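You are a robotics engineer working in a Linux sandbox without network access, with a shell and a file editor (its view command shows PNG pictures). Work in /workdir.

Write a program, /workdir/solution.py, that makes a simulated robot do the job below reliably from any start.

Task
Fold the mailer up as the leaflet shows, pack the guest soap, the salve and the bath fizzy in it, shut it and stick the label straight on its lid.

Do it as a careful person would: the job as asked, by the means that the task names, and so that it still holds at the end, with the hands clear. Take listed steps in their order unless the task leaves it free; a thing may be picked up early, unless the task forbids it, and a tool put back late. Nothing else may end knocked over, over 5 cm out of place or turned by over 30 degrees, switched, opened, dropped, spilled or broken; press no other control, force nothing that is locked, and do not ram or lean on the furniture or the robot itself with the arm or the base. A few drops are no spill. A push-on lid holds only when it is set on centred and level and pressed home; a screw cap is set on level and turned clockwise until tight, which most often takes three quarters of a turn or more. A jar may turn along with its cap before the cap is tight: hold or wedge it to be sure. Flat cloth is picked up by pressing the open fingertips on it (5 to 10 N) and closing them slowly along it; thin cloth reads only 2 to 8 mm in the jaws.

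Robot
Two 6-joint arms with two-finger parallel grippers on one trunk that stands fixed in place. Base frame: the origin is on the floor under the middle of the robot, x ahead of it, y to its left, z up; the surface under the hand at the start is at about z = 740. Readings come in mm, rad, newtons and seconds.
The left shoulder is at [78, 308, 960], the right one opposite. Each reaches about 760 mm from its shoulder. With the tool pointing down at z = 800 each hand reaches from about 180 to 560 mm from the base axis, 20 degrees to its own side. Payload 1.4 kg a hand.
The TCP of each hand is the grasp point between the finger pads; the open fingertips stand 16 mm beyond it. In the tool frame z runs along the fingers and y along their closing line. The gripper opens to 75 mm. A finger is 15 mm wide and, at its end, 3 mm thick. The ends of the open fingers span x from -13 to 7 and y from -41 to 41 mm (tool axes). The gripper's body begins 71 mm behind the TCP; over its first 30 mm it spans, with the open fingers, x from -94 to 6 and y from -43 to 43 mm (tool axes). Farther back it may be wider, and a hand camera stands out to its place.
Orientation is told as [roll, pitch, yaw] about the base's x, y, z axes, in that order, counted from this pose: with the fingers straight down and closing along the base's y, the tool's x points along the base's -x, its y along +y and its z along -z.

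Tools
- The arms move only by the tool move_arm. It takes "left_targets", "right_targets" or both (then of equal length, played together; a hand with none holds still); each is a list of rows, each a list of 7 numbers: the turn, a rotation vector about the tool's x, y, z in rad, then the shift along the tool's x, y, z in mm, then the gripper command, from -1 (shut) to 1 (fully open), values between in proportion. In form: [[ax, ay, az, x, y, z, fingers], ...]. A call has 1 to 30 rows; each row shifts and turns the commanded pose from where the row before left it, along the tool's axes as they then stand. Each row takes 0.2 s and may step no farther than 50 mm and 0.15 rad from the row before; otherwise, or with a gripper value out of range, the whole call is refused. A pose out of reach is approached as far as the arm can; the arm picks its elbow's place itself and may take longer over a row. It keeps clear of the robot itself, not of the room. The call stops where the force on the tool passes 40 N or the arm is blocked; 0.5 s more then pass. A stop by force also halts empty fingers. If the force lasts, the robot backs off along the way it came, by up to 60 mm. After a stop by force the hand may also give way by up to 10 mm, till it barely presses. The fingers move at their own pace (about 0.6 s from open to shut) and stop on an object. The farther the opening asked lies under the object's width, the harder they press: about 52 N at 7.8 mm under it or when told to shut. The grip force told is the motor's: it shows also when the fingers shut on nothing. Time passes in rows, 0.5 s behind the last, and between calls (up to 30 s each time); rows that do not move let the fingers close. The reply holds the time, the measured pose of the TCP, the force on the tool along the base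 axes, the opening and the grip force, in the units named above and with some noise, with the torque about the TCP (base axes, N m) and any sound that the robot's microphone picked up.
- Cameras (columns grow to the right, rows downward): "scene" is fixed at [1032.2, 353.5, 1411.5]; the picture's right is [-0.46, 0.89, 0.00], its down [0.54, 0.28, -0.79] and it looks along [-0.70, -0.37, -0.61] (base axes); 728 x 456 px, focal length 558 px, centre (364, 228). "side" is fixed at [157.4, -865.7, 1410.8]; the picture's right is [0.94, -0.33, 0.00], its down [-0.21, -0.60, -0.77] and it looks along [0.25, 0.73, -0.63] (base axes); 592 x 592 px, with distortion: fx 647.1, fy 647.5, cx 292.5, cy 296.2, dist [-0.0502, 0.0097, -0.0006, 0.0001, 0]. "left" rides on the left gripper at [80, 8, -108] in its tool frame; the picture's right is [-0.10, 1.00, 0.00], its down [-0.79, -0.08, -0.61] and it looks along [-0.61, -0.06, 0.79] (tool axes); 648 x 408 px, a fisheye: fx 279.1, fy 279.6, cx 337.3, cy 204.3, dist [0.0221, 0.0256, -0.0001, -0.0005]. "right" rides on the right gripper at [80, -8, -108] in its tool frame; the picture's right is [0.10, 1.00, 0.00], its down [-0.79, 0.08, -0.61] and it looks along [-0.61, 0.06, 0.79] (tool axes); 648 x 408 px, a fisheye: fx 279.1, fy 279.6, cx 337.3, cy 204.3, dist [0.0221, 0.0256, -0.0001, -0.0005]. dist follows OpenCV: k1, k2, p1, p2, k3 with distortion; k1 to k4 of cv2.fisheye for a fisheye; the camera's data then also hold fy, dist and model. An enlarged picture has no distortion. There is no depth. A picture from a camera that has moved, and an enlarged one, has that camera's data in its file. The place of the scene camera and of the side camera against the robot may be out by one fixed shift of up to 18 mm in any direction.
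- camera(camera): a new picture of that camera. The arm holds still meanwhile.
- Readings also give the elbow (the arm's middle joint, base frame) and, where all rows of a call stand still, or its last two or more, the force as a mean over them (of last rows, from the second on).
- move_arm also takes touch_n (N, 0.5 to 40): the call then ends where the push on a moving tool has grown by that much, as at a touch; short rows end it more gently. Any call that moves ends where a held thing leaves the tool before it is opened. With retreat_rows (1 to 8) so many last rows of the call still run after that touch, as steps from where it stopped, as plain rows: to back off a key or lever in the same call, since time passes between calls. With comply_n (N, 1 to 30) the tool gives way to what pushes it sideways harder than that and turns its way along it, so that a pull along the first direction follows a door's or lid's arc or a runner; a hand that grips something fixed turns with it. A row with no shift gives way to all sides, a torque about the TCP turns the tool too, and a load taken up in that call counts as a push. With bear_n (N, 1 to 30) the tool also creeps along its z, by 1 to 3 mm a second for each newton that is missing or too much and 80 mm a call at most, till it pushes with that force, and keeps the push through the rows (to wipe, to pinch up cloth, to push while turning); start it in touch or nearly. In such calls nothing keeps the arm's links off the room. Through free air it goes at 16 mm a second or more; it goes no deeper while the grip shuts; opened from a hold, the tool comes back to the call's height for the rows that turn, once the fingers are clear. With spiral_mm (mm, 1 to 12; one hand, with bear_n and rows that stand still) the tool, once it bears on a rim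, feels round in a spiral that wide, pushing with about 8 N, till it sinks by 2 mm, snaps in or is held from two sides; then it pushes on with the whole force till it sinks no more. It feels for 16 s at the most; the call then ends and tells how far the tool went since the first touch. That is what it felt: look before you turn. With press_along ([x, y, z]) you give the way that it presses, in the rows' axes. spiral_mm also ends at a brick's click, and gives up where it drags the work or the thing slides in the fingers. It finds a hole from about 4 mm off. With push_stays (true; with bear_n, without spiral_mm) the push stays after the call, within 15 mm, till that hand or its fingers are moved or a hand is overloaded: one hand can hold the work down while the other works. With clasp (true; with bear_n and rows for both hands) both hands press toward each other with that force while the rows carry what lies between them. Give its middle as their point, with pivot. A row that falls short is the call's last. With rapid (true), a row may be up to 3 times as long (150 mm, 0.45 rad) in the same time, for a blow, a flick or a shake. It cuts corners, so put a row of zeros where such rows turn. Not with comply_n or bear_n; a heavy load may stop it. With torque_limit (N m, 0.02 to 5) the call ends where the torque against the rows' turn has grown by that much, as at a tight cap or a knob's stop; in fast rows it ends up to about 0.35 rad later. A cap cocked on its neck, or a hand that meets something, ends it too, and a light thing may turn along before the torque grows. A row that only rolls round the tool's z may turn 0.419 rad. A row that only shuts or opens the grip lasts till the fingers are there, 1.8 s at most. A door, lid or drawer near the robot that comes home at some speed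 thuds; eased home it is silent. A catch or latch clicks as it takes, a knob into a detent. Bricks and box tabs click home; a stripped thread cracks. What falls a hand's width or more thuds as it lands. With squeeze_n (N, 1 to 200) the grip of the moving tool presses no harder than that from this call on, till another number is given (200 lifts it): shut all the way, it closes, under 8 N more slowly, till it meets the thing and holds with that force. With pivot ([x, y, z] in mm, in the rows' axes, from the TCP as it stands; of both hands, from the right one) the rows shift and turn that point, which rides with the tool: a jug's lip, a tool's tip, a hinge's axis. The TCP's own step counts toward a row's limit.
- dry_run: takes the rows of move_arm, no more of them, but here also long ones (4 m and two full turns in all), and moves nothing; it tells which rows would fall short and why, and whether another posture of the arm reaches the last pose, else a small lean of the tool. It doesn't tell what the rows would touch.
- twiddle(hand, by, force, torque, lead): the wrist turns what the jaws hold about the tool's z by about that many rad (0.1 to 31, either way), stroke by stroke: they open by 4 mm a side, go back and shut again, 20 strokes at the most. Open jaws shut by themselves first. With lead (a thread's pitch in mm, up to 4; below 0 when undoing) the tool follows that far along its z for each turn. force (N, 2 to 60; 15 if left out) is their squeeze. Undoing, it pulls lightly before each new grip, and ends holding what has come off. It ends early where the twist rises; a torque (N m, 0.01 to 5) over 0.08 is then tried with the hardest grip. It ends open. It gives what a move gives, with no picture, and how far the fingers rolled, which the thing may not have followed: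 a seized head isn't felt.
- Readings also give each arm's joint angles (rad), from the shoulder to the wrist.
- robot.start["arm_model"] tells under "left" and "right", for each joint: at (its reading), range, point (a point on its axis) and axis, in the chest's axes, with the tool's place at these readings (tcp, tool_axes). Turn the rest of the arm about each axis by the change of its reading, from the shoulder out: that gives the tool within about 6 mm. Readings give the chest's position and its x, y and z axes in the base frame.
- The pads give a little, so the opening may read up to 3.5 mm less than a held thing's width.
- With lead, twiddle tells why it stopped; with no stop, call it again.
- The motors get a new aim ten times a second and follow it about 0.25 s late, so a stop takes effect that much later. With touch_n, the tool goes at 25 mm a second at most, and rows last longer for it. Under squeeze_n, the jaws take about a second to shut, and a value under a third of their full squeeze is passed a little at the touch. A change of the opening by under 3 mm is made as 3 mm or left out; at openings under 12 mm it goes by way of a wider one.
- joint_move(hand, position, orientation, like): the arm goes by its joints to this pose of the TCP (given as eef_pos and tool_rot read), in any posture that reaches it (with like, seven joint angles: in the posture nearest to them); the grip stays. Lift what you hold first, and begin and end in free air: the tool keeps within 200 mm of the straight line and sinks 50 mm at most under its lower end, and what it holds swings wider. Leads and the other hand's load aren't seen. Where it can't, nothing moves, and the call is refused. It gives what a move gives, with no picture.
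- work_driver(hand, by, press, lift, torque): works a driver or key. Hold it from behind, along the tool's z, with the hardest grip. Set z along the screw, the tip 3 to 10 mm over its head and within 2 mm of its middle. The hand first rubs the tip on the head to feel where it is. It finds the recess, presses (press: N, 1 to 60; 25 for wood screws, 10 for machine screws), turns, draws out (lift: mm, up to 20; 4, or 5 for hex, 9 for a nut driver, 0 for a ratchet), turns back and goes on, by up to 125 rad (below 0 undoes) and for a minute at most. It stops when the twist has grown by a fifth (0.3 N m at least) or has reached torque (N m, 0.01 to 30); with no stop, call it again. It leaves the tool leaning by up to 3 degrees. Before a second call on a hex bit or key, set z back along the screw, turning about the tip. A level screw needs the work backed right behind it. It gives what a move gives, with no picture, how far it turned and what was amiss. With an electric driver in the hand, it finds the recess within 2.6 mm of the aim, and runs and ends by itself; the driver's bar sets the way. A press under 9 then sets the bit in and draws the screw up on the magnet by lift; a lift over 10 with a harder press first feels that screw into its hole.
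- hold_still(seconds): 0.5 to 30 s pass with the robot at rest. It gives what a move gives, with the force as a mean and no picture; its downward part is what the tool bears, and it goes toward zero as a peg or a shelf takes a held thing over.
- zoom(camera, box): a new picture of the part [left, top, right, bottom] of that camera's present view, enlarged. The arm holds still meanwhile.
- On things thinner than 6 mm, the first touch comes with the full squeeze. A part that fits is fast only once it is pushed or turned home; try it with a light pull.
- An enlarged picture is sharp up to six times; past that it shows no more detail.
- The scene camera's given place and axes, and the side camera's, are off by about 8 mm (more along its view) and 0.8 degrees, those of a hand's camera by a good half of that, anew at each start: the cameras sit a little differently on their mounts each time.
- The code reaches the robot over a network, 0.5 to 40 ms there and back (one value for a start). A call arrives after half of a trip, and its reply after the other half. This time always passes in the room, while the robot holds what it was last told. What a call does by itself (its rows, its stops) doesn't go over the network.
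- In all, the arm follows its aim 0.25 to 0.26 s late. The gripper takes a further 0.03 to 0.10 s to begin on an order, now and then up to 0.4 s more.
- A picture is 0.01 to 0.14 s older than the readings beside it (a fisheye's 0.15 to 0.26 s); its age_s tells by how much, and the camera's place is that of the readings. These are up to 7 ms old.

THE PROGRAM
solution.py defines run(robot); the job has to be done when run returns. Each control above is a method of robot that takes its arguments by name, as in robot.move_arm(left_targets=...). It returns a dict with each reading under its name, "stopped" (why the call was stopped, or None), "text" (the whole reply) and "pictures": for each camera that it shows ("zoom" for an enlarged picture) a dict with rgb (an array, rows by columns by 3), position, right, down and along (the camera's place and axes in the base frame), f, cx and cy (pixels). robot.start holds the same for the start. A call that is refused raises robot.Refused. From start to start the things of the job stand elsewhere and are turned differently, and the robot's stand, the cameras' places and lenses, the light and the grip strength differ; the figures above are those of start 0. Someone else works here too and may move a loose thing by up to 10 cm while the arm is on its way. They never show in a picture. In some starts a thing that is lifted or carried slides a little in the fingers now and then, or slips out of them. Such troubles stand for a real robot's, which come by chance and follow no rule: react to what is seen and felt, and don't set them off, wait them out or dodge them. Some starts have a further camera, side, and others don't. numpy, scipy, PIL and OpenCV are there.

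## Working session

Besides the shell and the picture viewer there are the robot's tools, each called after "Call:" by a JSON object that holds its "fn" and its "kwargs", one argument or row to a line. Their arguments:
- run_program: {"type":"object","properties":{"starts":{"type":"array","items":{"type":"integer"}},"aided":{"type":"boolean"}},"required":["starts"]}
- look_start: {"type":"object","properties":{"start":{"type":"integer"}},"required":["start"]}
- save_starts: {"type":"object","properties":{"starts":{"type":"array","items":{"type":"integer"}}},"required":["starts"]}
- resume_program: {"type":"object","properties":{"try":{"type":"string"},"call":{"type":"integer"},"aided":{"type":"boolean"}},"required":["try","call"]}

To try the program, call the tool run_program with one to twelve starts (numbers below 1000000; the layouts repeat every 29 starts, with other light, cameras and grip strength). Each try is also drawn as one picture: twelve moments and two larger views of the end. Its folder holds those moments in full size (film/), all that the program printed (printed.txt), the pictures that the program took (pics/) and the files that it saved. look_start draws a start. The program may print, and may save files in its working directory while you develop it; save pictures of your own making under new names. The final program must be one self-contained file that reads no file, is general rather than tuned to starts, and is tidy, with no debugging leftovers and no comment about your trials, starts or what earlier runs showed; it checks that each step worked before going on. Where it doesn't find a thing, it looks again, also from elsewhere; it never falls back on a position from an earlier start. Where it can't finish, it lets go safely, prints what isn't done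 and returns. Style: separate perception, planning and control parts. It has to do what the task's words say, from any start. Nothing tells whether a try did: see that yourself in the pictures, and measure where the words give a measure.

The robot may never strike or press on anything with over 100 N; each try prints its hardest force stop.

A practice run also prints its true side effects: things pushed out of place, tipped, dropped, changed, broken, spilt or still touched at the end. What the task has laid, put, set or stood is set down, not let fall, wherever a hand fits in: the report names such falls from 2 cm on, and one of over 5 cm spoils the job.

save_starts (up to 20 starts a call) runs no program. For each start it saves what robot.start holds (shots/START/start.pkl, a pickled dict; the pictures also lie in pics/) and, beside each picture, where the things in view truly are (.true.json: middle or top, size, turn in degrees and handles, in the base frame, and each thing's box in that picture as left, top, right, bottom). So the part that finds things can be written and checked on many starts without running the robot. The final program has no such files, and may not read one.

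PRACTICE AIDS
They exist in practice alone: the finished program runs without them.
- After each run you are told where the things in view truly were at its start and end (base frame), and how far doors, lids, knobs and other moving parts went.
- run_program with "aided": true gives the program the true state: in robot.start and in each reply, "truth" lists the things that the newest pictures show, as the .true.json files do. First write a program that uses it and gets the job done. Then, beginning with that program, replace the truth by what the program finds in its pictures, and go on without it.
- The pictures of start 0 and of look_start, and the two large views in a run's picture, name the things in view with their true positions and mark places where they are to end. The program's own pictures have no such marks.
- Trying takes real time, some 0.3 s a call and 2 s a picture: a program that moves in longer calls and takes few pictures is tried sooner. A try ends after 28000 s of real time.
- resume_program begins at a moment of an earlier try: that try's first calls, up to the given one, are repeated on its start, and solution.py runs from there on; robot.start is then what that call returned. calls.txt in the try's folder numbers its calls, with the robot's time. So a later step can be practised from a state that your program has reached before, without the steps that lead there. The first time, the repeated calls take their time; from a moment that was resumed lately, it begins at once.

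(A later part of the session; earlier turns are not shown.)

View /workdir/tmp/m.png

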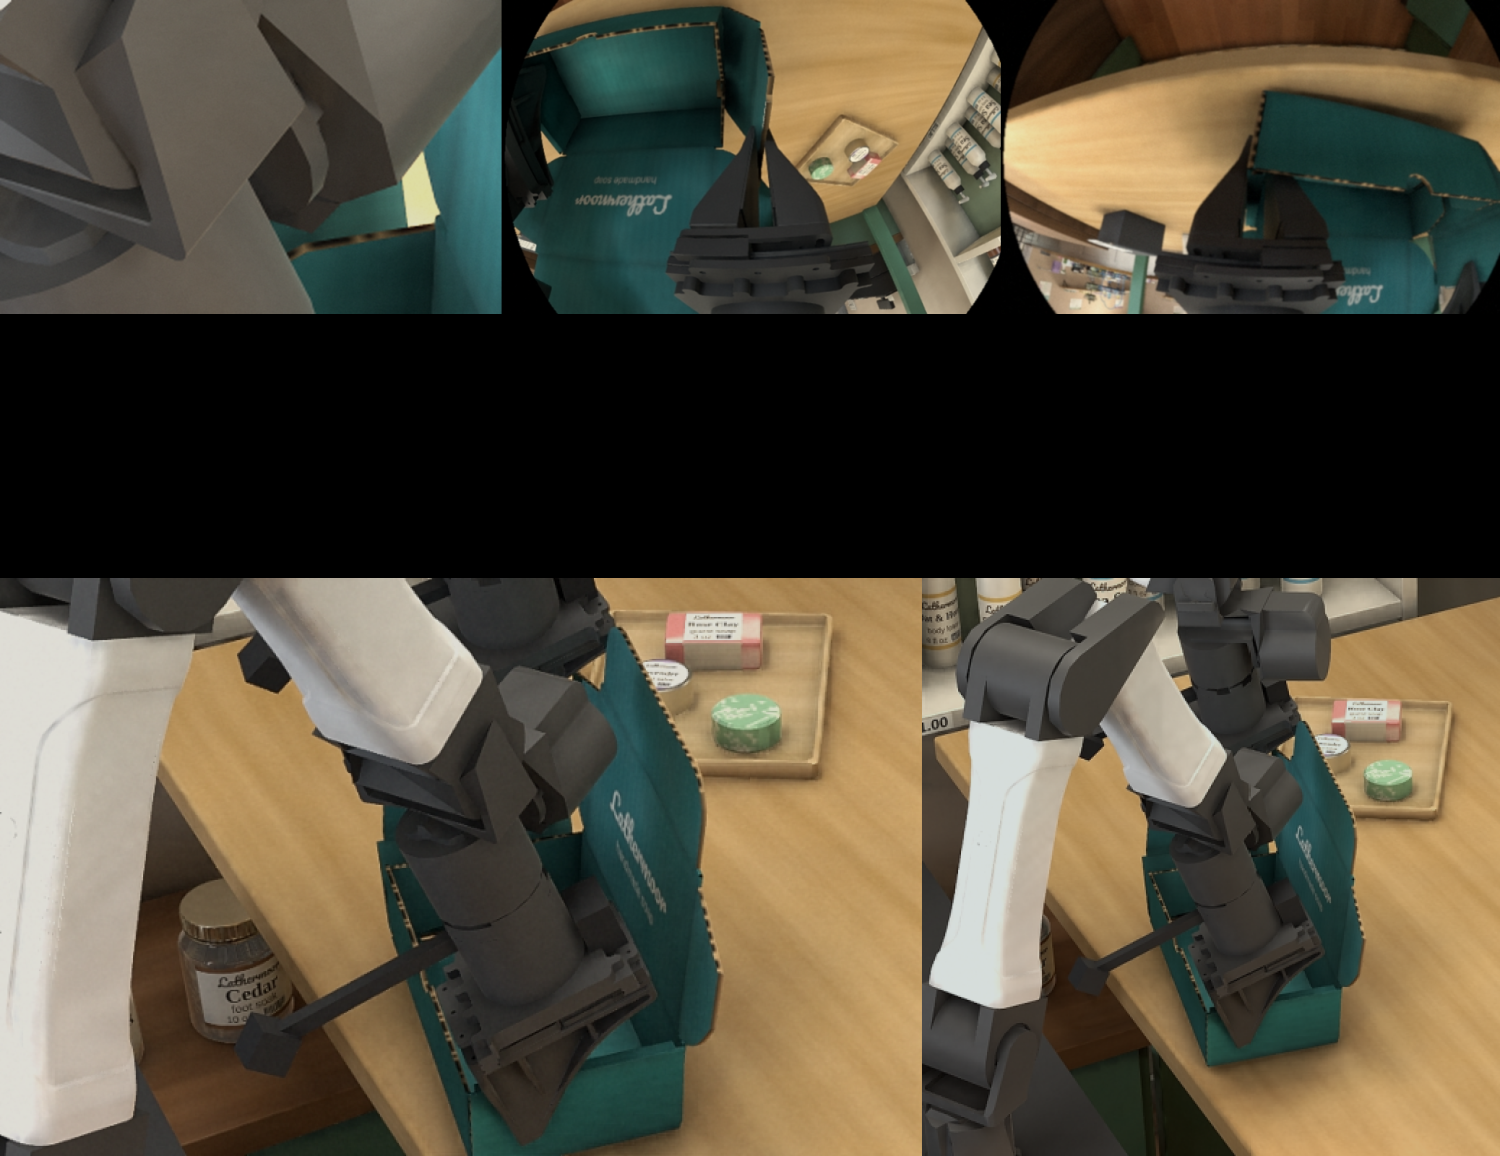

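```bash
cd /workdir && cat > tmp/e.py <<'E'
from rep import *
rep('src/45_folds.py','''def holding_wing(outer, bend, opening=0.0, slant=20.0):
    """Fingers that pinch the wing's free end."""
    flat = Waypoint((200, 0, CARD / 2), -90, (90, 0), opening)
    return flat.but(pose=inner_wall(outer, bend) @ turn_about(flat.pose[:3, 3], DOWN, slant) @ flat.pose,
''','''def holding_wing(outer, bend, opening=0.0, more_slant=0.0):
    """Fingers that pinch the wing's free end; the hand slants to the front, or it would catch on the lid."""
    flat = Waypoint((200, -10, CARD / 2), -90, (90, 0), opening)
    return flat.but(pose=inner_wall(outer, bend) @ turn_about(flat.pose[:3, 3], DOWN, 27 + more_slant) @ flat.pose,
''','''def raise_wing(twist=0.0):
    """With a twist, the hand leans the box back by that many degrees on the way."""
    return [holding_wing(*hold) for hold in np.linspace((12, 42, 0, 20), (92, 8, 0, 20 - twist), 7)]
''','''def raise_wing(more_slant=0.0):
    return [holding_wing(*hold) for hold in np.linspace((12, 42, 0, 0), (92, 8, 0, more_slant), 7)]
''')
E
PYTHONPATH=. python tmp/e.py
cat src/42_room.py src/34_folded.py
```

```text
HAND_BALLS = np.array([(86, -8, -131, 21), (40, -8, -135, 8), (-50, 0, -58, 14), (-44, 0, -135, 30),
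                       (-44, 0, -175, 34), *((x, y, -92, 14) for x in (-84, -44, -4) for y in (-33, 33))])
FINGER_BALLS = np.array([(0, 0, -5, 6), (-6, 0, -18, 11), (-4, 4, -38, 10), (-29, 4, -38, 10), (-6, 10, -62, 14),
                         (-42, 8, -60, 14), (-75, 10, -74, 14)])


def arm_balls(hand, angles, opening=None, bare=0.0, load=()):
    """Balls (x, y, z, radius) that fill an arm; with an opening also its fingers, but for `bare` mm."""
    tip, joints, axes = arm_chain(angles)
    balls = HAND_BALLS if opening is None else np.vstack(
        [HAND_BALLS] + [(FINGER_BALLS + (0, opening / 2, 0, 0)) * (1, side, 1, 1) for side in (-1, 1)])
    balls = np.vstack([balls[balls[:, 2] < -bare], *load])
    forearm = joints[3] + np.outer((0, 60, 120, 180), rotation(FOREARM_BEND * axes[2]) @ unit(joints[2] - joints[3]))
    centres = np.vstack([apply(tip, balls[:, :3]), joints[4] - 61 * axes[4], joints[2], forearm])
    return np.c_[centres * (1, SIDE[hand], 1), np.r_[balls[:, 3], 42, 72, 46, 36, 42, 76]]


def mailer_points(angles):
    frames = panel_frames(angles)
    return np.vstack([apply(frames[name], panel.samples) for name, panel in PANELS.items()])


def mailer_balls(box, angles):
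    """Small balls that cover the mailer."""
    return np.pad(apply(box, mailer_points(angles)), ((0, 0), (0, 1)), constant_values=CARD)


def gap_between(balls, others):
    return (cdist(balls[:, :3], others[:, :3]) - balls[:, 3:] - others[:, 3]).min()


def box_distance(points, centre, half):
    beyond = np.abs(points - centre) - half
    return np.linalg.norm(np.maximum(beyond, 0), axis=-1) + np.minimum(beyond.max(-1), 0)


TRUNK, SHOULDERS = ((0, 0, 821), (157, 440, 33)), ((60, 0, 905), (42, 342, 55))


class Room:
    """What stands around the mailer, as blocks: each a frame, a middle in it and half its size."""

    def __init__(self):
        self.blocks = {"trunk": (np.eye(4), *TRUNK), "unexplored": (on_table(0, 0, 0), 0, (2000, 2000, 70))}
        self.set_limit(560)
        self.table_edge = 0.0
        self.loads = {hand: [] for hand in HANDS}
        self.misread = {hand: np.zeros(3) for hand in HANDS}   # the robot keeps clear of itself by its readings

    def set_leaflet(self, foot):
        self.blocks["leaflet"] = (foot @ turn_about((0, 0, 0), RIGHTWARD, -20), (0, 200, 0), (900, 200, 400))

    def set_limit(self, y):
        self.blocks["beyond"] = (on_table(0, y + 500, 0), 0, (2000, 500, 2000))

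    def furnish(self, label, goods):
        """The label lies on its feeder, and the goods on a tray beyond which the arms don't go."""
        soap, salve, fizzy = (goods[name][:2, 3] for name in GOODS)
        tray = on_table(*(0.4 * soap + 0.3 * salve + 0.3 * fizzy), np.degrees(np.arctan2(*(soap - fizzy)[::-1])) - 106)
        del self.blocks["unexplored"]
        self.blocks["tray"] = (tray, 0, (85, 110, 15))
        self.set_limit(max(410, *apply(tray, [(*corner, 0) for corner in rectangle(85, 110)])[:, 1] + 20))
        self.set_feeder(label)

    def set_feeder(self, label):
        self.blocks |= {"feeder": (label, (0, 38, -LABEL_HEIGHT), (60, 60, 76)), "label": (label, 0, (30, 45, 1))}

    def clearance(self, points, *names):
        """How far points are from the nearest block, or from the nearest of these."""
        return np.min([box_distance((points - frame[:3, 3]) @ frame[:3, :3], middle, half)
                       for frame, middle, half in map(self.blocks.get, names or self.blocks)], 0)

    def within_bounds(self, points):
        """Whether points lie over the part of the table on which the left hand works."""
        return (self.clearance(points, "leaflet", "beyond") > 20) & (points[..., 0] > self.table_edge) & (points[..., 1] > -150)

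    @contextlib.contextmanager
    def loaded(self, hand, balls):
        """Meanwhile a hand carries what these balls, in the frame of its fingertips, cover."""
        self.loads[hand] = balls
        try:
            yield
        finally:
            self.loads[hand] = []

    def in_the_way(self, hand, tip, opening):
        """Balls round an arm that the other one has to keep off, both in truth and by the readings."""
        balls = arm_balls(hand, joint_angles(hand, tip), opening) + (0, 0, 0, 4)
        return np.vstack([balls, balls + (*(self.misread[hand] - self.misread[OTHER[hand]]), 0)])

    def free(self, hand, balls):
        body = [box_distance(balls[:, :3] + self.misread[hand], *part) for part in (TRUNK, SHOULDERS)]
        return (np.min([self.clearance(balls[:, :3]), balls[:, 2] - TABLE_Z, *body], 0) - balls[:, 3]).min()

    def margin(self, hand, tip, opening=None):
        """How much room (mm) an arm has at this pose; a degree to a joint's end counts as 2 mm."""
        angles = joint_angles(hand, tip)
        ends = 2 * np.degrees(np.r_[angles - JOINT_LOW, JOINT_HIGH - angles].min())
        if ends < 0:
            return ends - separation(as_right(hand, arm_chain(angles)[0]), tip)[0]
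        ends = min(ends, 10 + spare_reach(angles))
        if opening is not None:
            ends = min(ends, self.clearance(finger_edges(tip, opening)).min() + 10)
        return min(self.free(hand, arm_balls(hand, angles)), ends)

    def space(self, hand, tip, obstacles, opening=0.0):
        """The same, with these obstacles in the room."""
        return min(self.margin(hand, tip), gap_between(arm_balls(hand, joint_angles(hand, tip), opening), obstacles))

    def route(self, hand, start, goal, opening, obstacles, care=1):
        """Poses on a short way through the joints' space that keeps off the room and the obstacles."""
        def clearance(angles):
            balls = arm_balls(hand, angles, opening, load=self.loads[hand])
            return min(self.free(hand, balls), gap_between(balls, obstacles))

        def steps(*corners):
            return np.vstack([np.linspace(a, b, 2 + int(np.abs((b - a) * JOINT_LEVER).max() / 18))[1:]
                              for a, b in zip(corners, corners[1:])])

        first, last = (joint_angles(hand, within_reach(hand, tip)) for tip in (start, goal))
        at_first, at_last = clearance(first), clearance(last)
        detours = np.random.default_rng(0).normal(size=(150, 6)) * np.linspace(0, 160, 150)[:, None] / JOINT_LEVER
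        best, least = None, np.inf
        for detour in detours:
            way = steps(first, *(np.clip(first + share * (last - first) + detour, JOINT_LOW + 0.1, JOINT_HIGH - 0.05)
                                 for share in (0.2, 0.8)), last)
            count, lack = np.arange(len(way)), 0.0
            wanted = np.minimum(ELBOW_ROOM * care ** 0.5, np.minimum(at_first + 2 * care * count, at_last + 2 * count[::-1]) - 2)
            for index in np.argsort(count % 5, kind="stable"):
                lack += max(0.0, wanted[index] - clearance(way[index])) ** 2
                if lack >= least:
                    break
            else:
                best, least = way, lack
                if lack == 0:
                    break
        return [as_right(hand, arm_chain(angles)[0]) for angles in best[-3::-2][::-1]] + [goal]


class BlankEdges:
    """Points along the edges of the blank's panels, and which of them a camera can see."""

    ORIGIN = np.array([-240, -130])

    def __init__(self):
        self.map = np.full((420, 480), -1, np.int16)
        loops = [(0, slot[::int(np.sign(slot[0].prod()))][::-1]) for slot in SLOTS]
        for index, panel in enumerate(PANELS.values()):
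            cv2.fillPoly(self.map, [np.round(panel.outline - self.ORIGIN).astype(np.int32)], index)
            loops.append((index, panel.outline))
        rims = [rim(loop, 0, 6) for _, loop in loops]
        steps = np.vstack([np.roll(points, -1, 0) - points for points in rims])
        self.panel = np.repeat([index for index, _ in loops], [len(points) for points in rims])
        self.points, self.along = np.vstack(rims) + steps / 2, unit(steps)

    def seen_from(self, view, frames):
        """The panel, the place on the face that looks at the camera and the normal in the picture, for open edges."""
        eyes = np.array([apply(inverse(frame), view.pose[:3, 3]) for frame in frames])
        facing = unit(eyes[self.panel] - self.points - (0, 0, CARD / 2))[:, 2:]
        points = self.points + (facing > 0) * (0, 0, CARD)
        here, further, outside = (carried(frames[self.panel], points + shift)
                                  for shift in (0, self.along, 2.5 * np.cross(self.along, (0, 0, 1))))
        pixels = view.pixels(here)
        seen = view.shows(pixels) & (np.abs(facing[:, 0]) > 0.1)
        for index, (frame, eye) in enumerate(zip(frames, eyes)):
            rays = apply(inverse(frame), outside) - eye
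            share = (CARD / 2 - eye[2]) / (rays[:, 2] + 1e-9)
            cells = np.clip(np.round((eye + share[:, None] * rays)[:, :2] - self.ORIGIN), 0, (479, 419)).astype(int)
            seen &= (self.map[cells[:, 1], cells[:, 0]] != index) | (share < 0) | ((share - 1) * np.linalg.norm(rays, axis=1) > 8)
        normals = unit(view.pixels(further) - pixels)[:, ::-1] * (-1, 1) * np.sign(facing)
        return self.panel[seen], points[seen], normals[seen]


EDGES = BlankEdges()
CREASES = ["pitch", "roll", *list(PANELS)[1:]]
PANEL_RIMS = [rim(panel.outline, CARD / 2, 25) for panel in PANELS.values()]


def carried(frames, points):
    """Each point as its own frame carries it."""
    return np.einsum("nij,nj->ni", frames[:, :3, :3], points) + frames[:, :3, 3]


class MailerFit:
    """Fits the mailer's place and creases to pictures, starting from what is expected.

    The unknowns, among them how far each camera is out, are counted in units of their likely size.
    """

    def __init__(self, views, box, angles, loose):
        self.cameras, self.views, self.box = list(views), list(views.values()), box
        self.expected = np.array([angles.get(name, 0.0) for name in CREASES])
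        self.spread = np.r_[20, 20, 8, [20 if name in loose else 0.4 for name in CREASES]]
        self.camera_spread = np.repeat([(1.5, 0.005) if name in HANDS else (0.6, 0) for name in views], 3, axis=1)
        self.x = np.zeros(self.spread.size + self.camera_spread.size)
        self.silhouette = Silhouette(self.views, ("teal", "wood"))

    def state(self, x):
        change = x[:self.spread.size] * self.spread
        return moved(self.box, *change[:3]), dict(zip(CREASES, self.expected + change[3:]))

    def frames(self, x):
        box, angles = self.state(x)
        return box @ np.array(list(panel_frames(angles).values()))

    def body(self, x):
        return [*map(apply, self.frames(x), PANEL_RIMS)]

    def cover(self, wide):
        """Roughly: the mailer is laid over as much teal and as little wood as can be."""
        def merit(x):
            return self.silhouette.score(self.body(x @ free)) - (300 if wide else 1500) * np.abs(x).sum()

        free = np.eye(self.x.size)[np.flatnonzero(self.spread > 3)]
        starts = itertools.product((0, -3, 3) if wide else (0,), repeat=3)
        self.x = max((climb(merit, np.pad(start, (0, len(free) - 3)), np.full(len(free), 0.8), 3) for start in starts),
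                     key=merit) @ free

    def fits(self):
        return self.silhouette.share(self.body(self.x)) > 0.88

    def slips(self, x):
        return x[self.spread.size:].reshape(-1, 6) * self.camera_spread

    def hand_error(self, hand, tip):
        """How far a hand's fingertips lie from where they were thought to be."""
        index = self.cameras.index(hand)
        slip = self.slips(self.x)[index]
        return slip[:3] + np.cross(slip[3:], (tip - self.views[index].pose)[:3, 3])

    def project(self, x, edges):
        frames = self.frames(x)
        for view, slip, (panels, points, *_) in zip(self.views, self.slips(x), edges):
            rays = (carried(frames[panels], points) - view.pose[:3, 3] - slip[:3]) @ rotation(slip[3:])
            yield view.pixels(view.pose[:3, 3] + rays), np.linalg.norm(rays, axis=1) / view.focal[0]

    def sharpen(self):
        """Exactly: its edges are drawn to the nearest borders of teal that face the same way."""
        borders = [np.concatenate([teal_borders(view, 3), teal_borders(view, 7), np.full((2, 1, 2), 1e4)], 1)
                   for view in self.views]
        trees = [cKDTree(np.c_[points, 12 * normals]) for points, normals in borders]
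        for tolerance in (5, 4, 3, 2, 2, 1.5, 1, 1):
            edges = [EDGES.seen_from(view, self.frames(self.x)) for view in self.views]
            targets, weights = [], []
            for (pixels, scale), (*_, normals), border, tree in zip(self.project(self.x, edges), edges, borders, trees):
                nearest, facing = border[:, tree.query(np.c_[pixels, 12 * normals])[1]]
                targets.append(nearest)
                weights.append(((facing * normals).sum(1) > 0.85)
                               / (1 + (np.linalg.norm(nearest - pixels, axis=1) * scale / (2 * tolerance)) ** 4))

            def misfit(x):
                return np.concatenate([((pixels - target) * edge[2]).sum(1) * scale * weight / tolerance ** 0.5
                                       for (pixels, scale), target, edge, weight in zip(self.project(x, edges), targets, edges, weights)] + [x])

            now = misfit(self.x)
            slopes = np.array([misfit(self.x + step) - now for step in 0.01 * np.eye(self.x.size)]).T / 0.01
            self.x = self.x - np.linalg.lstsq(slopes, now, rcond=None)[0]
        self.support = [round(w.sum()) for w in weights]
        self.doubt = np.sqrt(np.diag(np.linalg.inv(slopes.T @ slopes)))[:self.spread.size] * self.spread
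        self.debug = edges, weights
```

```bash
cd /workdir && cat > tmp/e.py <<'E'
from rep import *
rep('src/34_folded.py','''        self.support = [round(w.sum()) for w in weights]
        self.doubt = np.sqrt(np.diag(np.linalg.inv(slopes.T @ slopes)))[:self.spread.size] * self.spread
        self.debug = edges, weights
''','')
rep('src/60_job.py','''        for hand in HANDS:
            job.let_go(hand)
''','''        job.stand_clear()
''')
rep('src/55_worker.py','''    def holds(self''','''    def stand_clear(self):
        """Both hands open and rise, as far as they can."""
        for hand in HANDS:
            with contextlib.suppress(Failure, self.rig.robot.Refused):
                self.let_go(hand, 60)

    def holds(self''')
E
PYTHONPATH=. python tmp/e.py; grep -n "class Failure" -A8 src/00_head.py; python build.py exp/all.py
```

```text
27:class Failure(Exception):
28-    """A step that could not be done."""
29-
30-
31-class Blocked(Failure):
32-    """A move that the robot has stopped."""
33-
34-
35-# ======================================================================================
```

Call:
{"fn": "run_program", "kwargs": {
  "starts": [63,64,65,66,67,68,69,70,71,72,73,74],
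  "aided": true
}}

```text
start 63: the program ran to its end; ended at 891 s after 581 calls; force stops 0; side effects: none; picture: runs/100_start63/film.png
truly, at the start (base frame, mm): mailer middle [437.0, -54.0, 741.0], turned -107.0 degrees; guest soap middle [399.0, 266.0, 757.0], turned 135.0 degrees; mailer inside top [441.0, -55.0, 743.0], turned -107.0 degrees; salve middle [473.0, 288.0, 756.0], turned 127.0 degrees; bath fizzy middle [464.0, 369.0, 756.0], turned -48.0 degrees; label middle [568.0, -396.0, 815.0], turned -124.0 degrees; body wash bottle middle [249.0, 618.0, 1155.0], turned 3.0 degrees; body wash bottle middle [133.0, 619.0, 1155.0], turned 0.0 degrees; body wash bottle middle [368.0, 618.0, 1155.0], turned -3.0 degrees; body wash bottle middle [191.0, 663.0, 1155.0], turned 1.0 degrees; body lotion bottle middle [249.0, 616.0, 842.0], turned 0.0 degrees; body wash bottle middle [308.0, 663.0, 1155.0], turned -1.0 degrees; body lotion bottle middle [132.0, 611.0, 842.0], turned 1.0 degrees; body lotion bottle middle [367.0, 614.0, 842.0], turned 1.0 degrees; body lotion bottle middle [309.0, 656.0, 842.0], turned 7.0 degrees; body wash bottle middle [426.0, 663.0, 1155.0], turned 7.0 degrees
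truly, at the end (base frame, mm): mailer middle [382.0, -1.0, 741.0], turned -91.0 degrees; label middle [381.0, -24.0, 799.0], turned -91.0 degrees; gift order tray middle [440.0, 307.0, 747.0], turned 131.0 degrees; mailer right wall top middle [380.0, -96.0, 800.0], turned to 81.4 degrees (shut 90.0, open 0.0); mailer left wall top middle [384.0, 94.0, 800.0], turned to 80.0 degrees (shut 90.0, open 0.0); mailer right front ear middle [348.0, -95.0, 770.0], turned to 89.5 degrees (shut 90.0, open 0.0); mailer left front ear middle [352.0, 95.0, 770.0], turned to 89.5 degrees (shut 90.0, open 0.0); mailer right outer wall middle [380.0, -99.0, 771.0], turned to 89.6 degrees (shut 90.0, open 0.0); mailer left outer wall middle [384.0, 97.0, 771.0], turned to 89.6 degrees (shut 90.0, open 0.0); mailer right inner wall middle [380.0, -92.0, 772.0], turned to 97.8 degrees (shut 90.0, open 0.0); mailer right lid wing middle [381.0, -88.0, 776.0], turned to 90.8 degrees (shut 90.0, open 0.0); mailer left inner wall middle [384.0, 90.0, 772.0], turned to 99.2 degrees (shut 90.0, open 0.0); mailer left lid wing middle [384.0, 86.0, 776.0], turned to 89.3 degrees (shut 90.0, open 0.0); body lotion bottle middle [249.0, 616.0, 842.0], turned 0.0 degrees; body lotion bottle middle [367.0, 614.0, 842.0], turned 1.0 degrees; body wash bottle middle [249.0, 618.0, 1155.0], turned 3.0 degrees
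truly, parts that move: mailer right inner wall turns from 90 (shut) to 0 (open) degrees: 0 at the start, -1.4 to 109.3 on the way, 97.8 at the end; mailer right wall top turns from 90 (shut) to 0 (open) degrees: 0 at the start, -2.1 to 99.1 on the way, 81.4 at the end; mailer right front ear turns from 90 (shut) to 0 (open) degrees: -0 at the start, -0 to 156.9 on the way, 89.5 at the end; mailer right outer wall turns from 90 (shut) to 0 (open) degrees: -0 at the start, -6.9 to 90.4 on the way, 89.6 at the end; mailer right back ear turns from 90 (shut) to 0 (open) degrees: 0 at the start, 0 to 139.4 on the way, 89.5 at the end; mailer left front ear turns from 90 (shut) to 0 (open) degrees: -0 at the start, -0 to 143.7 on the way, 89.5 at the end; mailer front wall turns from 90 (shut) to 0 (open) degrees: 0 at the start, 0 to 96.3 on the way, 89.1 at the end; mailer left outer wall turns from 90 (shut) to 0 (open) degrees: -0 at the start, -3.2 to 90.4 on the way, 89.6 at the end

start 64: the program ran to its end; ended at 893 s after 591 calls; force stops 0; side effects: none; picture: runs/100_start64/film.png
truly, at the start (base frame, mm): mailer middle [226.0, -90.0, 741.0], turned -100.0 degrees; guest soap middle [346.0, 340.0, 757.0], turned 126.0 degrees; mailer inside top [230.0, -91.0, 743.0], turned -100.0 degrees; salve middle [423.0, 350.0, 756.0], turned 118.0 degrees; bath fizzy middle [427.0, 431.0, 756.0], turned -57.0 degrees; label middle [388.0, -433.0, 815.0], turned -60.0 degrees; mailer back wall middle [311.0, -105.0, 741.0], turned to -0.0 degrees (shut 90.0, open 0.0); mailer left back ear middle [330.0, 13.0, 741.0], turned to 0.0 degrees (shut 90.0, open 0.0); mailer left outer wall middle [248.0, 35.0, 741.0], turned to -0.0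 degrees (shut 90.0, open 0.0); mailer left wall top middle [254.0, 67.0, 741.0], turned to 0.0 degrees (shut 90.0, open 0.0); mailer front wall middle [142.0, -76.0, 741.0], turned to 0.0 degrees (shut 90.0, open 0.0); mailer left front ear middle [164.0, 42.0, 741.0], turned to -0.0 degrees (shut 90.0, open 0.0); mailer left inner wall middle [259.0, 99.0, 741.0], turned to 0.0 degrees (shut 90.0, open 0.0); mailer left lid wing middle [413.0, -13.0, 741.0], turned to 0.0 degrees (shut 90.0, open 0.0); mailer lid middle [393.0, -119.0, 741.0], turned to -0.0 degrees (shut 90.0, open 0.0); gift order tray middle [393.0, 370.0, 747.0], turned 123.0 degrees
truly, at the end (base frame, mm): mailer middle [396.0, -2.0, 741.0], turned -84.0 degrees; label middle [395.0, -22.0, 799.0], turned -83.0 degrees; label feeder middle [421.0, -413.0, 777.0], turned -60.0 degrees; gift order tray middle [393.0, 370.0, 747.0], turned 123.0 degrees; mailer left wall top middle [386.0, 93.0, 800.0], turned to 80.4 degrees (shut 90.0, open 0.0); mailer right wall top middle [406.0, -97.0, 800.0], turned to 80.6 degrees (shut 90.0, open 0.0); mailer right front ear middle [374.0, -100.0, 770.0], turned to 89.5 degrees (shut 90.0, open 0.0); mailer left front ear middle [354.0, 89.0, 770.0], turned to 89.5 degrees (shut 90.0, open 0.0); mailer left outer wall middle [386.0, 96.0, 771.0], turned to 89.6 degrees (shut 90.0, open 0.0); mailer right outer wall middle [406.0, -100.0, 771.0], turned to 89.6 degrees (shut 90.0, open 0.0); mailer left inner wall middle [387.0, 89.0, 772.0], turned to 98.8 degrees (shut 90.0, open 0.0); mailer left lid wing middle [387.0, 85.0, 776.0], turned to 89.0 degrees (shut 90.0, open 0.0); mailer right inner wall middle [405.0, -93.0, 772.0], turned to 98.6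 degrees (shut 90.0, open 0.0); mailer right lid wing middle [405.0, -88.0, 776.0], turned to 90.4 degrees (shut 90.0, open 0.0); mailer front wall middle [339.0, -8.0, 770.0], turned to 89.2 degrees (shut 90.0, open 0.0); mailer tuck flap middle [342.0, -8.0, 769.0], turned to 88.4 degrees (shut 90.0, open 0.0)
truly, parts that move: mailer back wall turns from 90 (shut) to 0 (open) degrees: -0 at the start, -0 to 91.3 on the way, 91.3 at the end; mailer left back ear turns from 90 (shut) to 0 (open) degrees: 0 at the start, 0 to 125.5 on the way, 89.5 at the end; mailer left outer wall turns from 90 (shut) to 0 (open) degrees: -0 at the start, -5.7 to 90.4 on the way, 89.6 at the end; mailer left wall top turns from 90 (shut) to 0 (open) degrees: 0 at the start, -1.7 to 99.2 on the way, 80.4 at the end; mailer front wall turns from 90 (shut) to 0 (open) degrees: 0 at the start, 0 to 101.4 on the way, 89.2 at the end; mailer left front ear turns from 90 (shut) to 0 (open) degrees: -0 at the start, -1.1 to 142 on the way, 89.5 at the end; mailer left inner wall turns from 90 (shut) to 0 (open) degrees: 0 at the start, -1.2 to 109.4 on the way, 98.8 at the end; mailer left lid wing turns from 90 (shut) to 0 (open) degrees: 0 at the start, 0 to 162.6 on the way, 89 at the end

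start 65: the program ran to its end; ended at 564 s after 380 calls; force stops 0; side effects: wj mailer on the floor; wj gift soap is still touched; picture: runs/100_start65/film.png
truly, at the start (base frame, mm): mailer middle [421.0, -43.0, 741.0], turned -95.0 degrees; guest soap middle [693.0, 312.0, 757.0], turned -30.0 degrees; mailer inside top [425.0, -43.0, 743.0], turned -95.0 degrees; salve middle [627.0, 271.0, 756.0], turned -38.0 degrees; bath fizzy middle [657.0, 195.0, 756.0], turned 147.0 degrees; label middle [602.0, -473.0, 815.0], turned -65.0 degrees; body lotion bottle middle [299.0, 616.0, 842.0], turned 0.0 degrees; body lotion bottle middle [182.0, 611.0, 842.0], turned 1.0 degrees; mailer right front ear middle [328.0, -155.0, 741.0], turned to -0.0 degrees (shut 90.0, open 0.0); body wash bottle middle [299.0, 617.0, 1155.0], turned 3.0 degrees; body wash bottle middle [183.0, 619.0, 1155.0], turned 0.0 degrees; body lotion bottle middle [360.0, 656.0, 842.0], turned 7.0 degrees; body lotion bottle middle [417.0, 614.0, 842.0], turned 1.0 degrees; body lotion bottle middle [124.0, 656.0, 842.0], turned 5.0 degrees; mailer right outer wall middle [411.0, -170.0, 741.0], turned to -0.0 degrees (shut 90.0, open 0.0); mailer right wall top middle [408.0, -202.0, 741.0], turned to 0.0 degrees (shut 90.0, open 0.0)
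truly, at the end (base frame, mm): mailer middle [432.0, -125.0, 1.0], turned 72.0 degrees; guest soap middle [386.0, -39.0, 836.0], turned -1.0 degrees; mailer inside top [428.0, -124.0, 3.0], turned 72.0 degrees; salve middle [601.0, 249.0, 756.0], turned -46.0 degrees; bath fizzy middle [657.0, 195.0, 756.0], turned 147.0 degrees; label middle [602.0, -473.0, 815.0], turned -65.0 degrees; gift order tray middle [663.0, 265.0, 747.0], turned -33.0 degrees; label feeder middle [636.0, -457.0, 777.0], turned -65.0 degrees
truly, parts that move: mailer right front ear turns from 90 (shut) to 0 (open) degrees: -0 at the start, -0 to 154.2 on the way, 89.5 at the end; mailer right outer wall turns from 90 (shut) to 0 (open) degrees: -0 at the start, -5.5 to 90.4 on the way, 89.6 at the end; mailer right wall top turns from 90 (shut) to 0 (open) degrees: 0 at the start, -1.8 to 96.8 on the way, 80.3 at the end; mailer right inner wall turns from 90 (shut) to 0 (open) degrees: 0 at the start, -1.2 to 107.4 on the way, 98.9 at the end; mailer left inner wall turns from 90 (shut) to 0 (open) degrees: 0 at the start, -1.5 to 110 on the way, 98 at the end; mailer left front ear turns from 90 (shut) to 0 (open) degrees: -0 at the start, -0 to 143.1 on the way, 89.5 at the end; mailer left wall top turns from 90 (shut) to 0 (open) degrees: 0 at the start, -2.2 to 98 on the way, 81.2 at the end; mailer right back ear turns from 90 (shut) to 0 (open) degrees: 0 at the start, 0 to 136.5 on the way, 89.5 at the end

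start 66: the program ran to its end; ended at 291 s after 188 calls; force stops 0; side effects: none; picture: runs/100_start66/film.png
truly, at the start (base frame, mm): mailer middle [267.0, -109.0, 741.0], turned -61.0 degrees; guest soap middle [313.0, 368.0, 757.0], turned 83.0 degrees; mailer inside top [270.0, -107.0, 743.0], turned -61.0 degrees; salve middle [376.0, 323.0, 756.0], turned 75.0 degrees; bath fizzy middle [434.0, 380.0, 756.0], turned -100.0 degrees; label middle [429.0, -409.0, 815.0], turned -63.0 degrees; gift order tray middle [367.0, 358.0, 747.0], turned 80.0 degrees; mailer front wall middle [192.0, -150.0, 741.0], turned to 0.0 degrees (shut 90.0, open 0.0); mailer back wall middle [342.0, -68.0, 741.0], turned to -0.0 degrees (shut 90.0, open 0.0); mailer left outer wall middle [206.0, 2.0, 741.0], turned to -0.0 degrees (shut 90.0, open 0.0); mailer left lid wing middle [364.0, 67.0, 741.0], turned to 0.0 degrees (shut 90.0, open 0.0); mailer left front ear middle [136.0, -45.0, 741.0], turned to -0.0 degrees (shut 90.0, open 0.0); mailer left back ear middle [283.0, 36.0, 741.0], turned to 0.0 degrees (shut 90.0, open 0.0); mailer left wall top middle [190.0, 31.0, 741.0], turned to 0.0 degrees (shut 90.0, open 0.0); mailer right outer wall middle [328.0, -221.0, 741.0], turned to -0.0 degrees (shut 90.0, open 0.0); mailer left inner wall middle [175.0, 59.0, 741.0], turned to 0.0 degrees (shut 90.0, open 0.0)
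truly, at the end (base frame, mm): mailer middle [392.0, -23.0, 741.0], turned -75.0 degrees; guest soap middle [313.0, 368.0, 757.0], turned 83.0 degrees; mailer inside top [396.0, -22.0, 743.0], turned -75.0 degrees; salve middle [376.0, 323.0, 756.0], turned 75.0 degrees; bath fizzy middle [434.0, 380.0, 756.0], turned -100.0 degrees; label middle [429.0, -409.0, 815.0], turned -63.0 degrees; mailer left front ear middle [282.0, 71.0, 752.0], turned to 1.2 degrees (shut 90.0, open 0.0); mailer front wall middle [312.0, -45.0, 752.0], turned to 21.8 degrees (shut 90.0, open 0.0); mailer right inner wall middle [443.0, -208.0, 743.0], turned to 0.6 degrees (shut 90.0, open 0.0); mailer right wall top middle [434.0, -178.0, 742.0], turned to 0.7 degrees (shut 90.0, open 0.0); mailer left outer wall middle [359.0, 100.0, 742.0], turned to 0.8 degrees (shut 90.0, open 0.0); mailer right outer wall middle [426.0, -146.0, 742.0], turned to 0.3 degrees (shut 90.0, open 0.0); mailer right back ear middle [500.0, -118.0, 757.0], turned to 0.9 degrees (shut 90.0, open 0.0); mailer right lid wing middle [561.0, -88.0, 813.0], turned to 21.7 degrees (shut 90.0, open 0.0); mailer left wall top middle [350.0, 131.0, 742.0], turned to 1.0 degrees (shut 90.0, open 0.0); mailer right front ear middle [344.0, -161.0, 752.0], turned to -0.1 degrees (shut 90.0, open 0.0)
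truly, parts that move: mailer front wall turns from 90 (shut) to 0 (open) degrees: 0 at the start, 0 to 42.9 on the way, 21.8 at the end; mailer back wall turns from 90 (shut) to 0 (open) degrees: -0 at the start, -0 to 69.5 on the way, 33 at the end; mailer left outer wall turns from 90 (shut) to 0 (open) degrees: -0 at the start, -0 to 5.8 on the way, 0.8 at the end; mailer left lid wing turns from 90 (shut) to 0 (open) degrees: 0 at the start, 0 to 0.1 on the way, 0.1 at the end; mailer left front ear turns from 90 (shut) to 0 (open) degrees: -0 at the start, -0 to 2.3 on the way, 1.2 at the end; mailer left back ear turns from 90 (shut) to 0 (open) degrees: 0 at the start, 0 to 0 on the way, 0 at the end; mailer left wall top turns from 90 (shut) to 0 (open) degrees: 0 at the start, -0.1 to 2.3 on the way, 1 at the end; mailer right outer wall turns from 90 (shut) to 0 (open) degrees: -0 at the start, -0.2 to 0.7 on the way, 0.3 at the end

start 67: the program ran to its end; ended at 920 s after 614 calls; force stops 0; side effects: none; picture: runs/100_start67/film.png
truly, at the start (base frame, mm): mailer middle [259.0, -78.0, 741.0], turned -108.0 degrees; guest soap middle [397.0, 395.0, 757.0], turned 7.0 degrees; mailer inside top [263.0, -79.0, 743.0], turned -108.0 degrees; salve middle [369.0, 323.0, 756.0], turned -1.0 degrees; bath fizzy middle [438.0, 280.0, 756.0], turned -176.0 degrees; label middle [341.0, -442.0, 815.0], turned -103.0 degrees; mailer back wall middle [341.0, -104.0, 741.0], turned to -0.0 degrees (shut 90.0, open 0.0); mailer right back ear middle [303.0, -218.0, 741.0], turned to 0.0 degrees (shut 90.0, open 0.0); mailer lid middle [421.0, -129.0, 741.0], turned to -0.0 degrees (shut 90.0, open 0.0); mailer right outer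 wall middle [221.0, -200.0, 741.0], turned to -0.0 degrees (shut 90.0, open 0.0); mailer left back ear middle [375.0, 11.0, 741.0], turned to 0.0 degrees (shut 90.0, open 0.0); mailer right lid wing middle [389.0, -232.0, 741.0], turned to 0.0 degrees (shut 90.0, open 0.0); mailer front wall middle [178.0, -52.0, 741.0], turned to 0.0 degrees (shut 90.0, open 0.0); mailer left outer wall middle [298.0, 44.0, 741.0], turned to -0.0 degrees (shut 90.0, open 0.0); mailer right wall top middle [211.0, -230.0, 741.0], turned to 0.0 degrees (shut 90.0, open 0.0); mailer left inner wall middle [317.0, 105.0, 741.0], turned to 0.0 degrees (shut 90.0, open 0.0)
truly, at the end (base frame, mm): mailer middle [384.0, -7.0, 741.0], turned -89.0 degrees; label middle [382.0, -32.0, 799.0], turned -89.0 degrees; gift order tray middle [401.0, 340.0, 747.0], turned 4.0 degrees; label feeder middle [377.0, -450.0, 777.0], turned -103.0 degrees; mailer right wall top middle [385.0, -102.0, 800.0], turned to 81.2 degrees (shut 90.0, open 0.0); mailer right front ear middle [353.0, -102.0, 770.0], turned to 89.5 degrees (shut 90.0, open 0.0); mailer left wall top middle [383.0, 89.0, 800.0], turned to 80.2 degrees (shut 90.0, open 0.0); mailer right outer wall middle [385.0, -105.0, 771.0], turned to 89.6 degrees (shut 90.0, open 0.0); mailer right inner wall middle [385.0, -98.0, 772.0], turned to 98.0 degrees (shut 90.0, open 0.0); mailer right lid wing middle [385.0, -93.0, 776.0], turned to 90.9 degrees (shut 90.0, open 0.0); mailer left front ear middle [351.0, 88.0, 770.0], turned to 89.5 degrees (shut 90.0, open 0.0); mailer left outer wall middle [383.0, 92.0, 771.0], turned to 89.6 degrees (shut 90.0, open 0.0); mailer left inner wall middle [383.0, 85.0, 772.0], turned to 99.0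 degrees (shut 90.0, open 0.0); mailer left lid wing middle [383.0, 81.0, 776.0], turned to 89.0 degrees (shut 90.0, open 0.0); body lotion bottle middle [267.0, 614.0, 842.0], turned 1.0 degrees; body wash bottle middle [268.0, 618.0, 1155.0], turned -3.0 degrees
truly, parts that move: mailer back wall turns from 90 (shut) to 0 (open) degrees: -0 at the start, -0.1 to 91.3 on the way, 91.3 at the end; mailer right back ear turns from 90 (shut) to 0 (open) degrees: 0 at the start, 0 to 133.7 on the way, 89.5 at the end; mailer lid turns from 90 (shut) to 0 (open) degrees: -0 at the start, -0.5 to 91.1 on the way, 91.1 at the end; mailer right outer wall turns from 90 (shut) to 0 (open) degrees: -0 at the start, -4.4 to 90.4 on the way, 89.6 at the end; mailer left back ear turns from 90 (shut) to 0 (open) degrees: 0 at the start, -0.7 to 131 on the way, 89.5 at the end; mailer right lid wing turns from 90 (shut) to 0 (open) degrees: 0 at the start, -12.4 to 166 on the way, 90.9 at the end; mailer front wall turns from 90 (shut) to 0 (open) degrees: 0 at the start, 0 to 96.9 on the way, 89.1 at the end; mailer left outer wall turns from 90 (shut) to 0 (open) degrees: -0 at the start, -5.9 to 90.4 on the way, 89.6 at the end

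start 68: the program ran to its end; ended at 868 s after 568 calls; force stops 0; side effects: none; picture: runs/100_start68/film.png
truly, at the start (base frame, mm): mailer middle [268.0, -75.0, 741.0], turned -61.0 degrees; guest soap middle [346.0, 281.0, 757.0], turned 123.0 degrees; mailer inside top [271.0, -73.0, 743.0], turned -61.0 degrees; salve middle [423.0, 288.0, 756.0], turned 115.0 degrees; bath fizzy middle [430.0, 369.0, 756.0], turned -60.0 degrees; label middle [373.0, -353.0, 815.0], turned -110.0 degrees; mailer front wall middle [193.0, -117.0, 741.0], turned to 0.0 degrees (shut 90.0, open 0.0); mailer back wall middle [343.0, -34.0, 741.0], turned to -0.0 degrees (shut 90.0, open 0.0); mailer left outer wall middle [206.0, 36.0, 741.0], turned to -0.0 degrees (shut 90.0, open 0.0); mailer right outer wall middle [329.0, -187.0, 741.0], turned to -0.0 degrees (shut 90.0, open 0.0); mailer left front ear middle [136.0, -11.0, 741.0], turned to -0.0 degrees (shut 90.0, open 0.0); mailer left back ear middle [284.0, 70.0, 741.0], turned to 0.0 degrees (shut 90.0, open 0.0); mailer left wall top middle [191.0, 65.0, 741.0], turned to 0.0 degrees (shut 90.0, open 0.0); mailer right front ear middle [252.0, -221.0, 741.0], turned to -0.0 degrees (shut 90.0, open 0.0); mailer right back ear middle [399.0, -140.0, 741.0], turned to 0.0 degrees (shut 90.0, open 0.0); mailer right wall top middle [345.0, -215.0, 741.0], turned to 0.0 degrees (shut 90.0, open 0.0)
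truly, at the end (base frame, mm): mailer middle [384.0, -10.0, 741.0], turned -90.0 degrees; label middle [386.0, -31.0, 799.0], turned -87.0 degrees; label feeder middle [411.0, -368.0, 777.0], turned -108.0 degrees; gift order tray middle [394.0, 308.0, 747.0], turned 121.0 degrees; mailer right wall top middle [385.0, -106.0, 800.0], turned to 80.9 degrees (shut 90.0, open 0.0); mailer right front ear middle [353.0, -106.0, 770.0], turned to 89.5 degrees (shut 90.0, open 0.0); mailer right outer wall middle [385.0, -109.0, 771.0], turned to 89.6 degrees (shut 90.0, open 0.0); mailer left wall top middle [384.0, 85.0, 800.0], turned to 80.3 degrees (shut 90.0, open 0.0); mailer right inner wall middle [385.0, -102.0, 772.0], turned to 98.3 degrees (shut 90.0, open 0.0); mailer right lid wing middle [385.0, -97.0, 776.0], turned to 90.6 degrees (shut 90.0, open 0.0); mailer left front ear middle [352.0, 84.0, 770.0], turned to 89.5 degrees (shut 90.0, open 0.0); mailer left outer wall middle [384.0, 88.0, 771.0], turned to 89.6 degrees (shut 90.0, open 0.0); mailer left inner wall middle [384.0, 81.0, 772.0], turned to 98.9 degrees (shut 90.0, open 0.0); mailer left lid wing middle [384.0, 77.0, 776.0], turned to 89.0 degrees (shut 90.0, open 0.0); mailer lid middle [385.0, -10.0, 797.0], turned to 91.1 degrees (shut 90.0, open 0.0); mailer front wall middle [327.0, -11.0, 770.0], turned to 89.2 degrees (shut 90.0, open 0.0)
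truly, parts that move: mailer front wall turns from 90 (shut) to 0 (open) degrees: 0 at the start, 0 to 96.1 on the way, 89.2 at the end; mailer back wall turns from 90 (shut) to 0 (open) degrees: -0 at the start, -0 to 91.3 on the way, 91.3 at the end; mailer left outer wall turns from 90 (shut) to 0 (open) degrees: -0 at the start, -6.1 to 90.4 on the way, 89.6 at the end; mailer right outer wall turns from 90 (shut) to 0 (open) degrees: -0 at the start, -6.4 to 90.4 on the way, 89.6 at the end; mailer left front ear turns from 90 (shut) to 0 (open) degrees: -0 at the start, -0 to 148.4 on the way, 89.5 at the end; mailer left back ear turns from 90 (shut) to 0 (open) degrees: 0 at the start, -1.5 to 133.3 on the way, 89.5 at the end; mailer left wall top turns from 90 (shut) to 0 (open) degrees: 0 at the start, -2.1 to 99.3 on the way, 80.3 at the end; mailer right front ear turns from 90 (shut) to 0 (open) degrees: -0 at the start, -0 to 154.2 on the way, 89.5 at the end

start 69: the program ran to its end; ended at 986 s after 668 calls; force stops 0; side effects: none; picture: runs/100_start69/film.png
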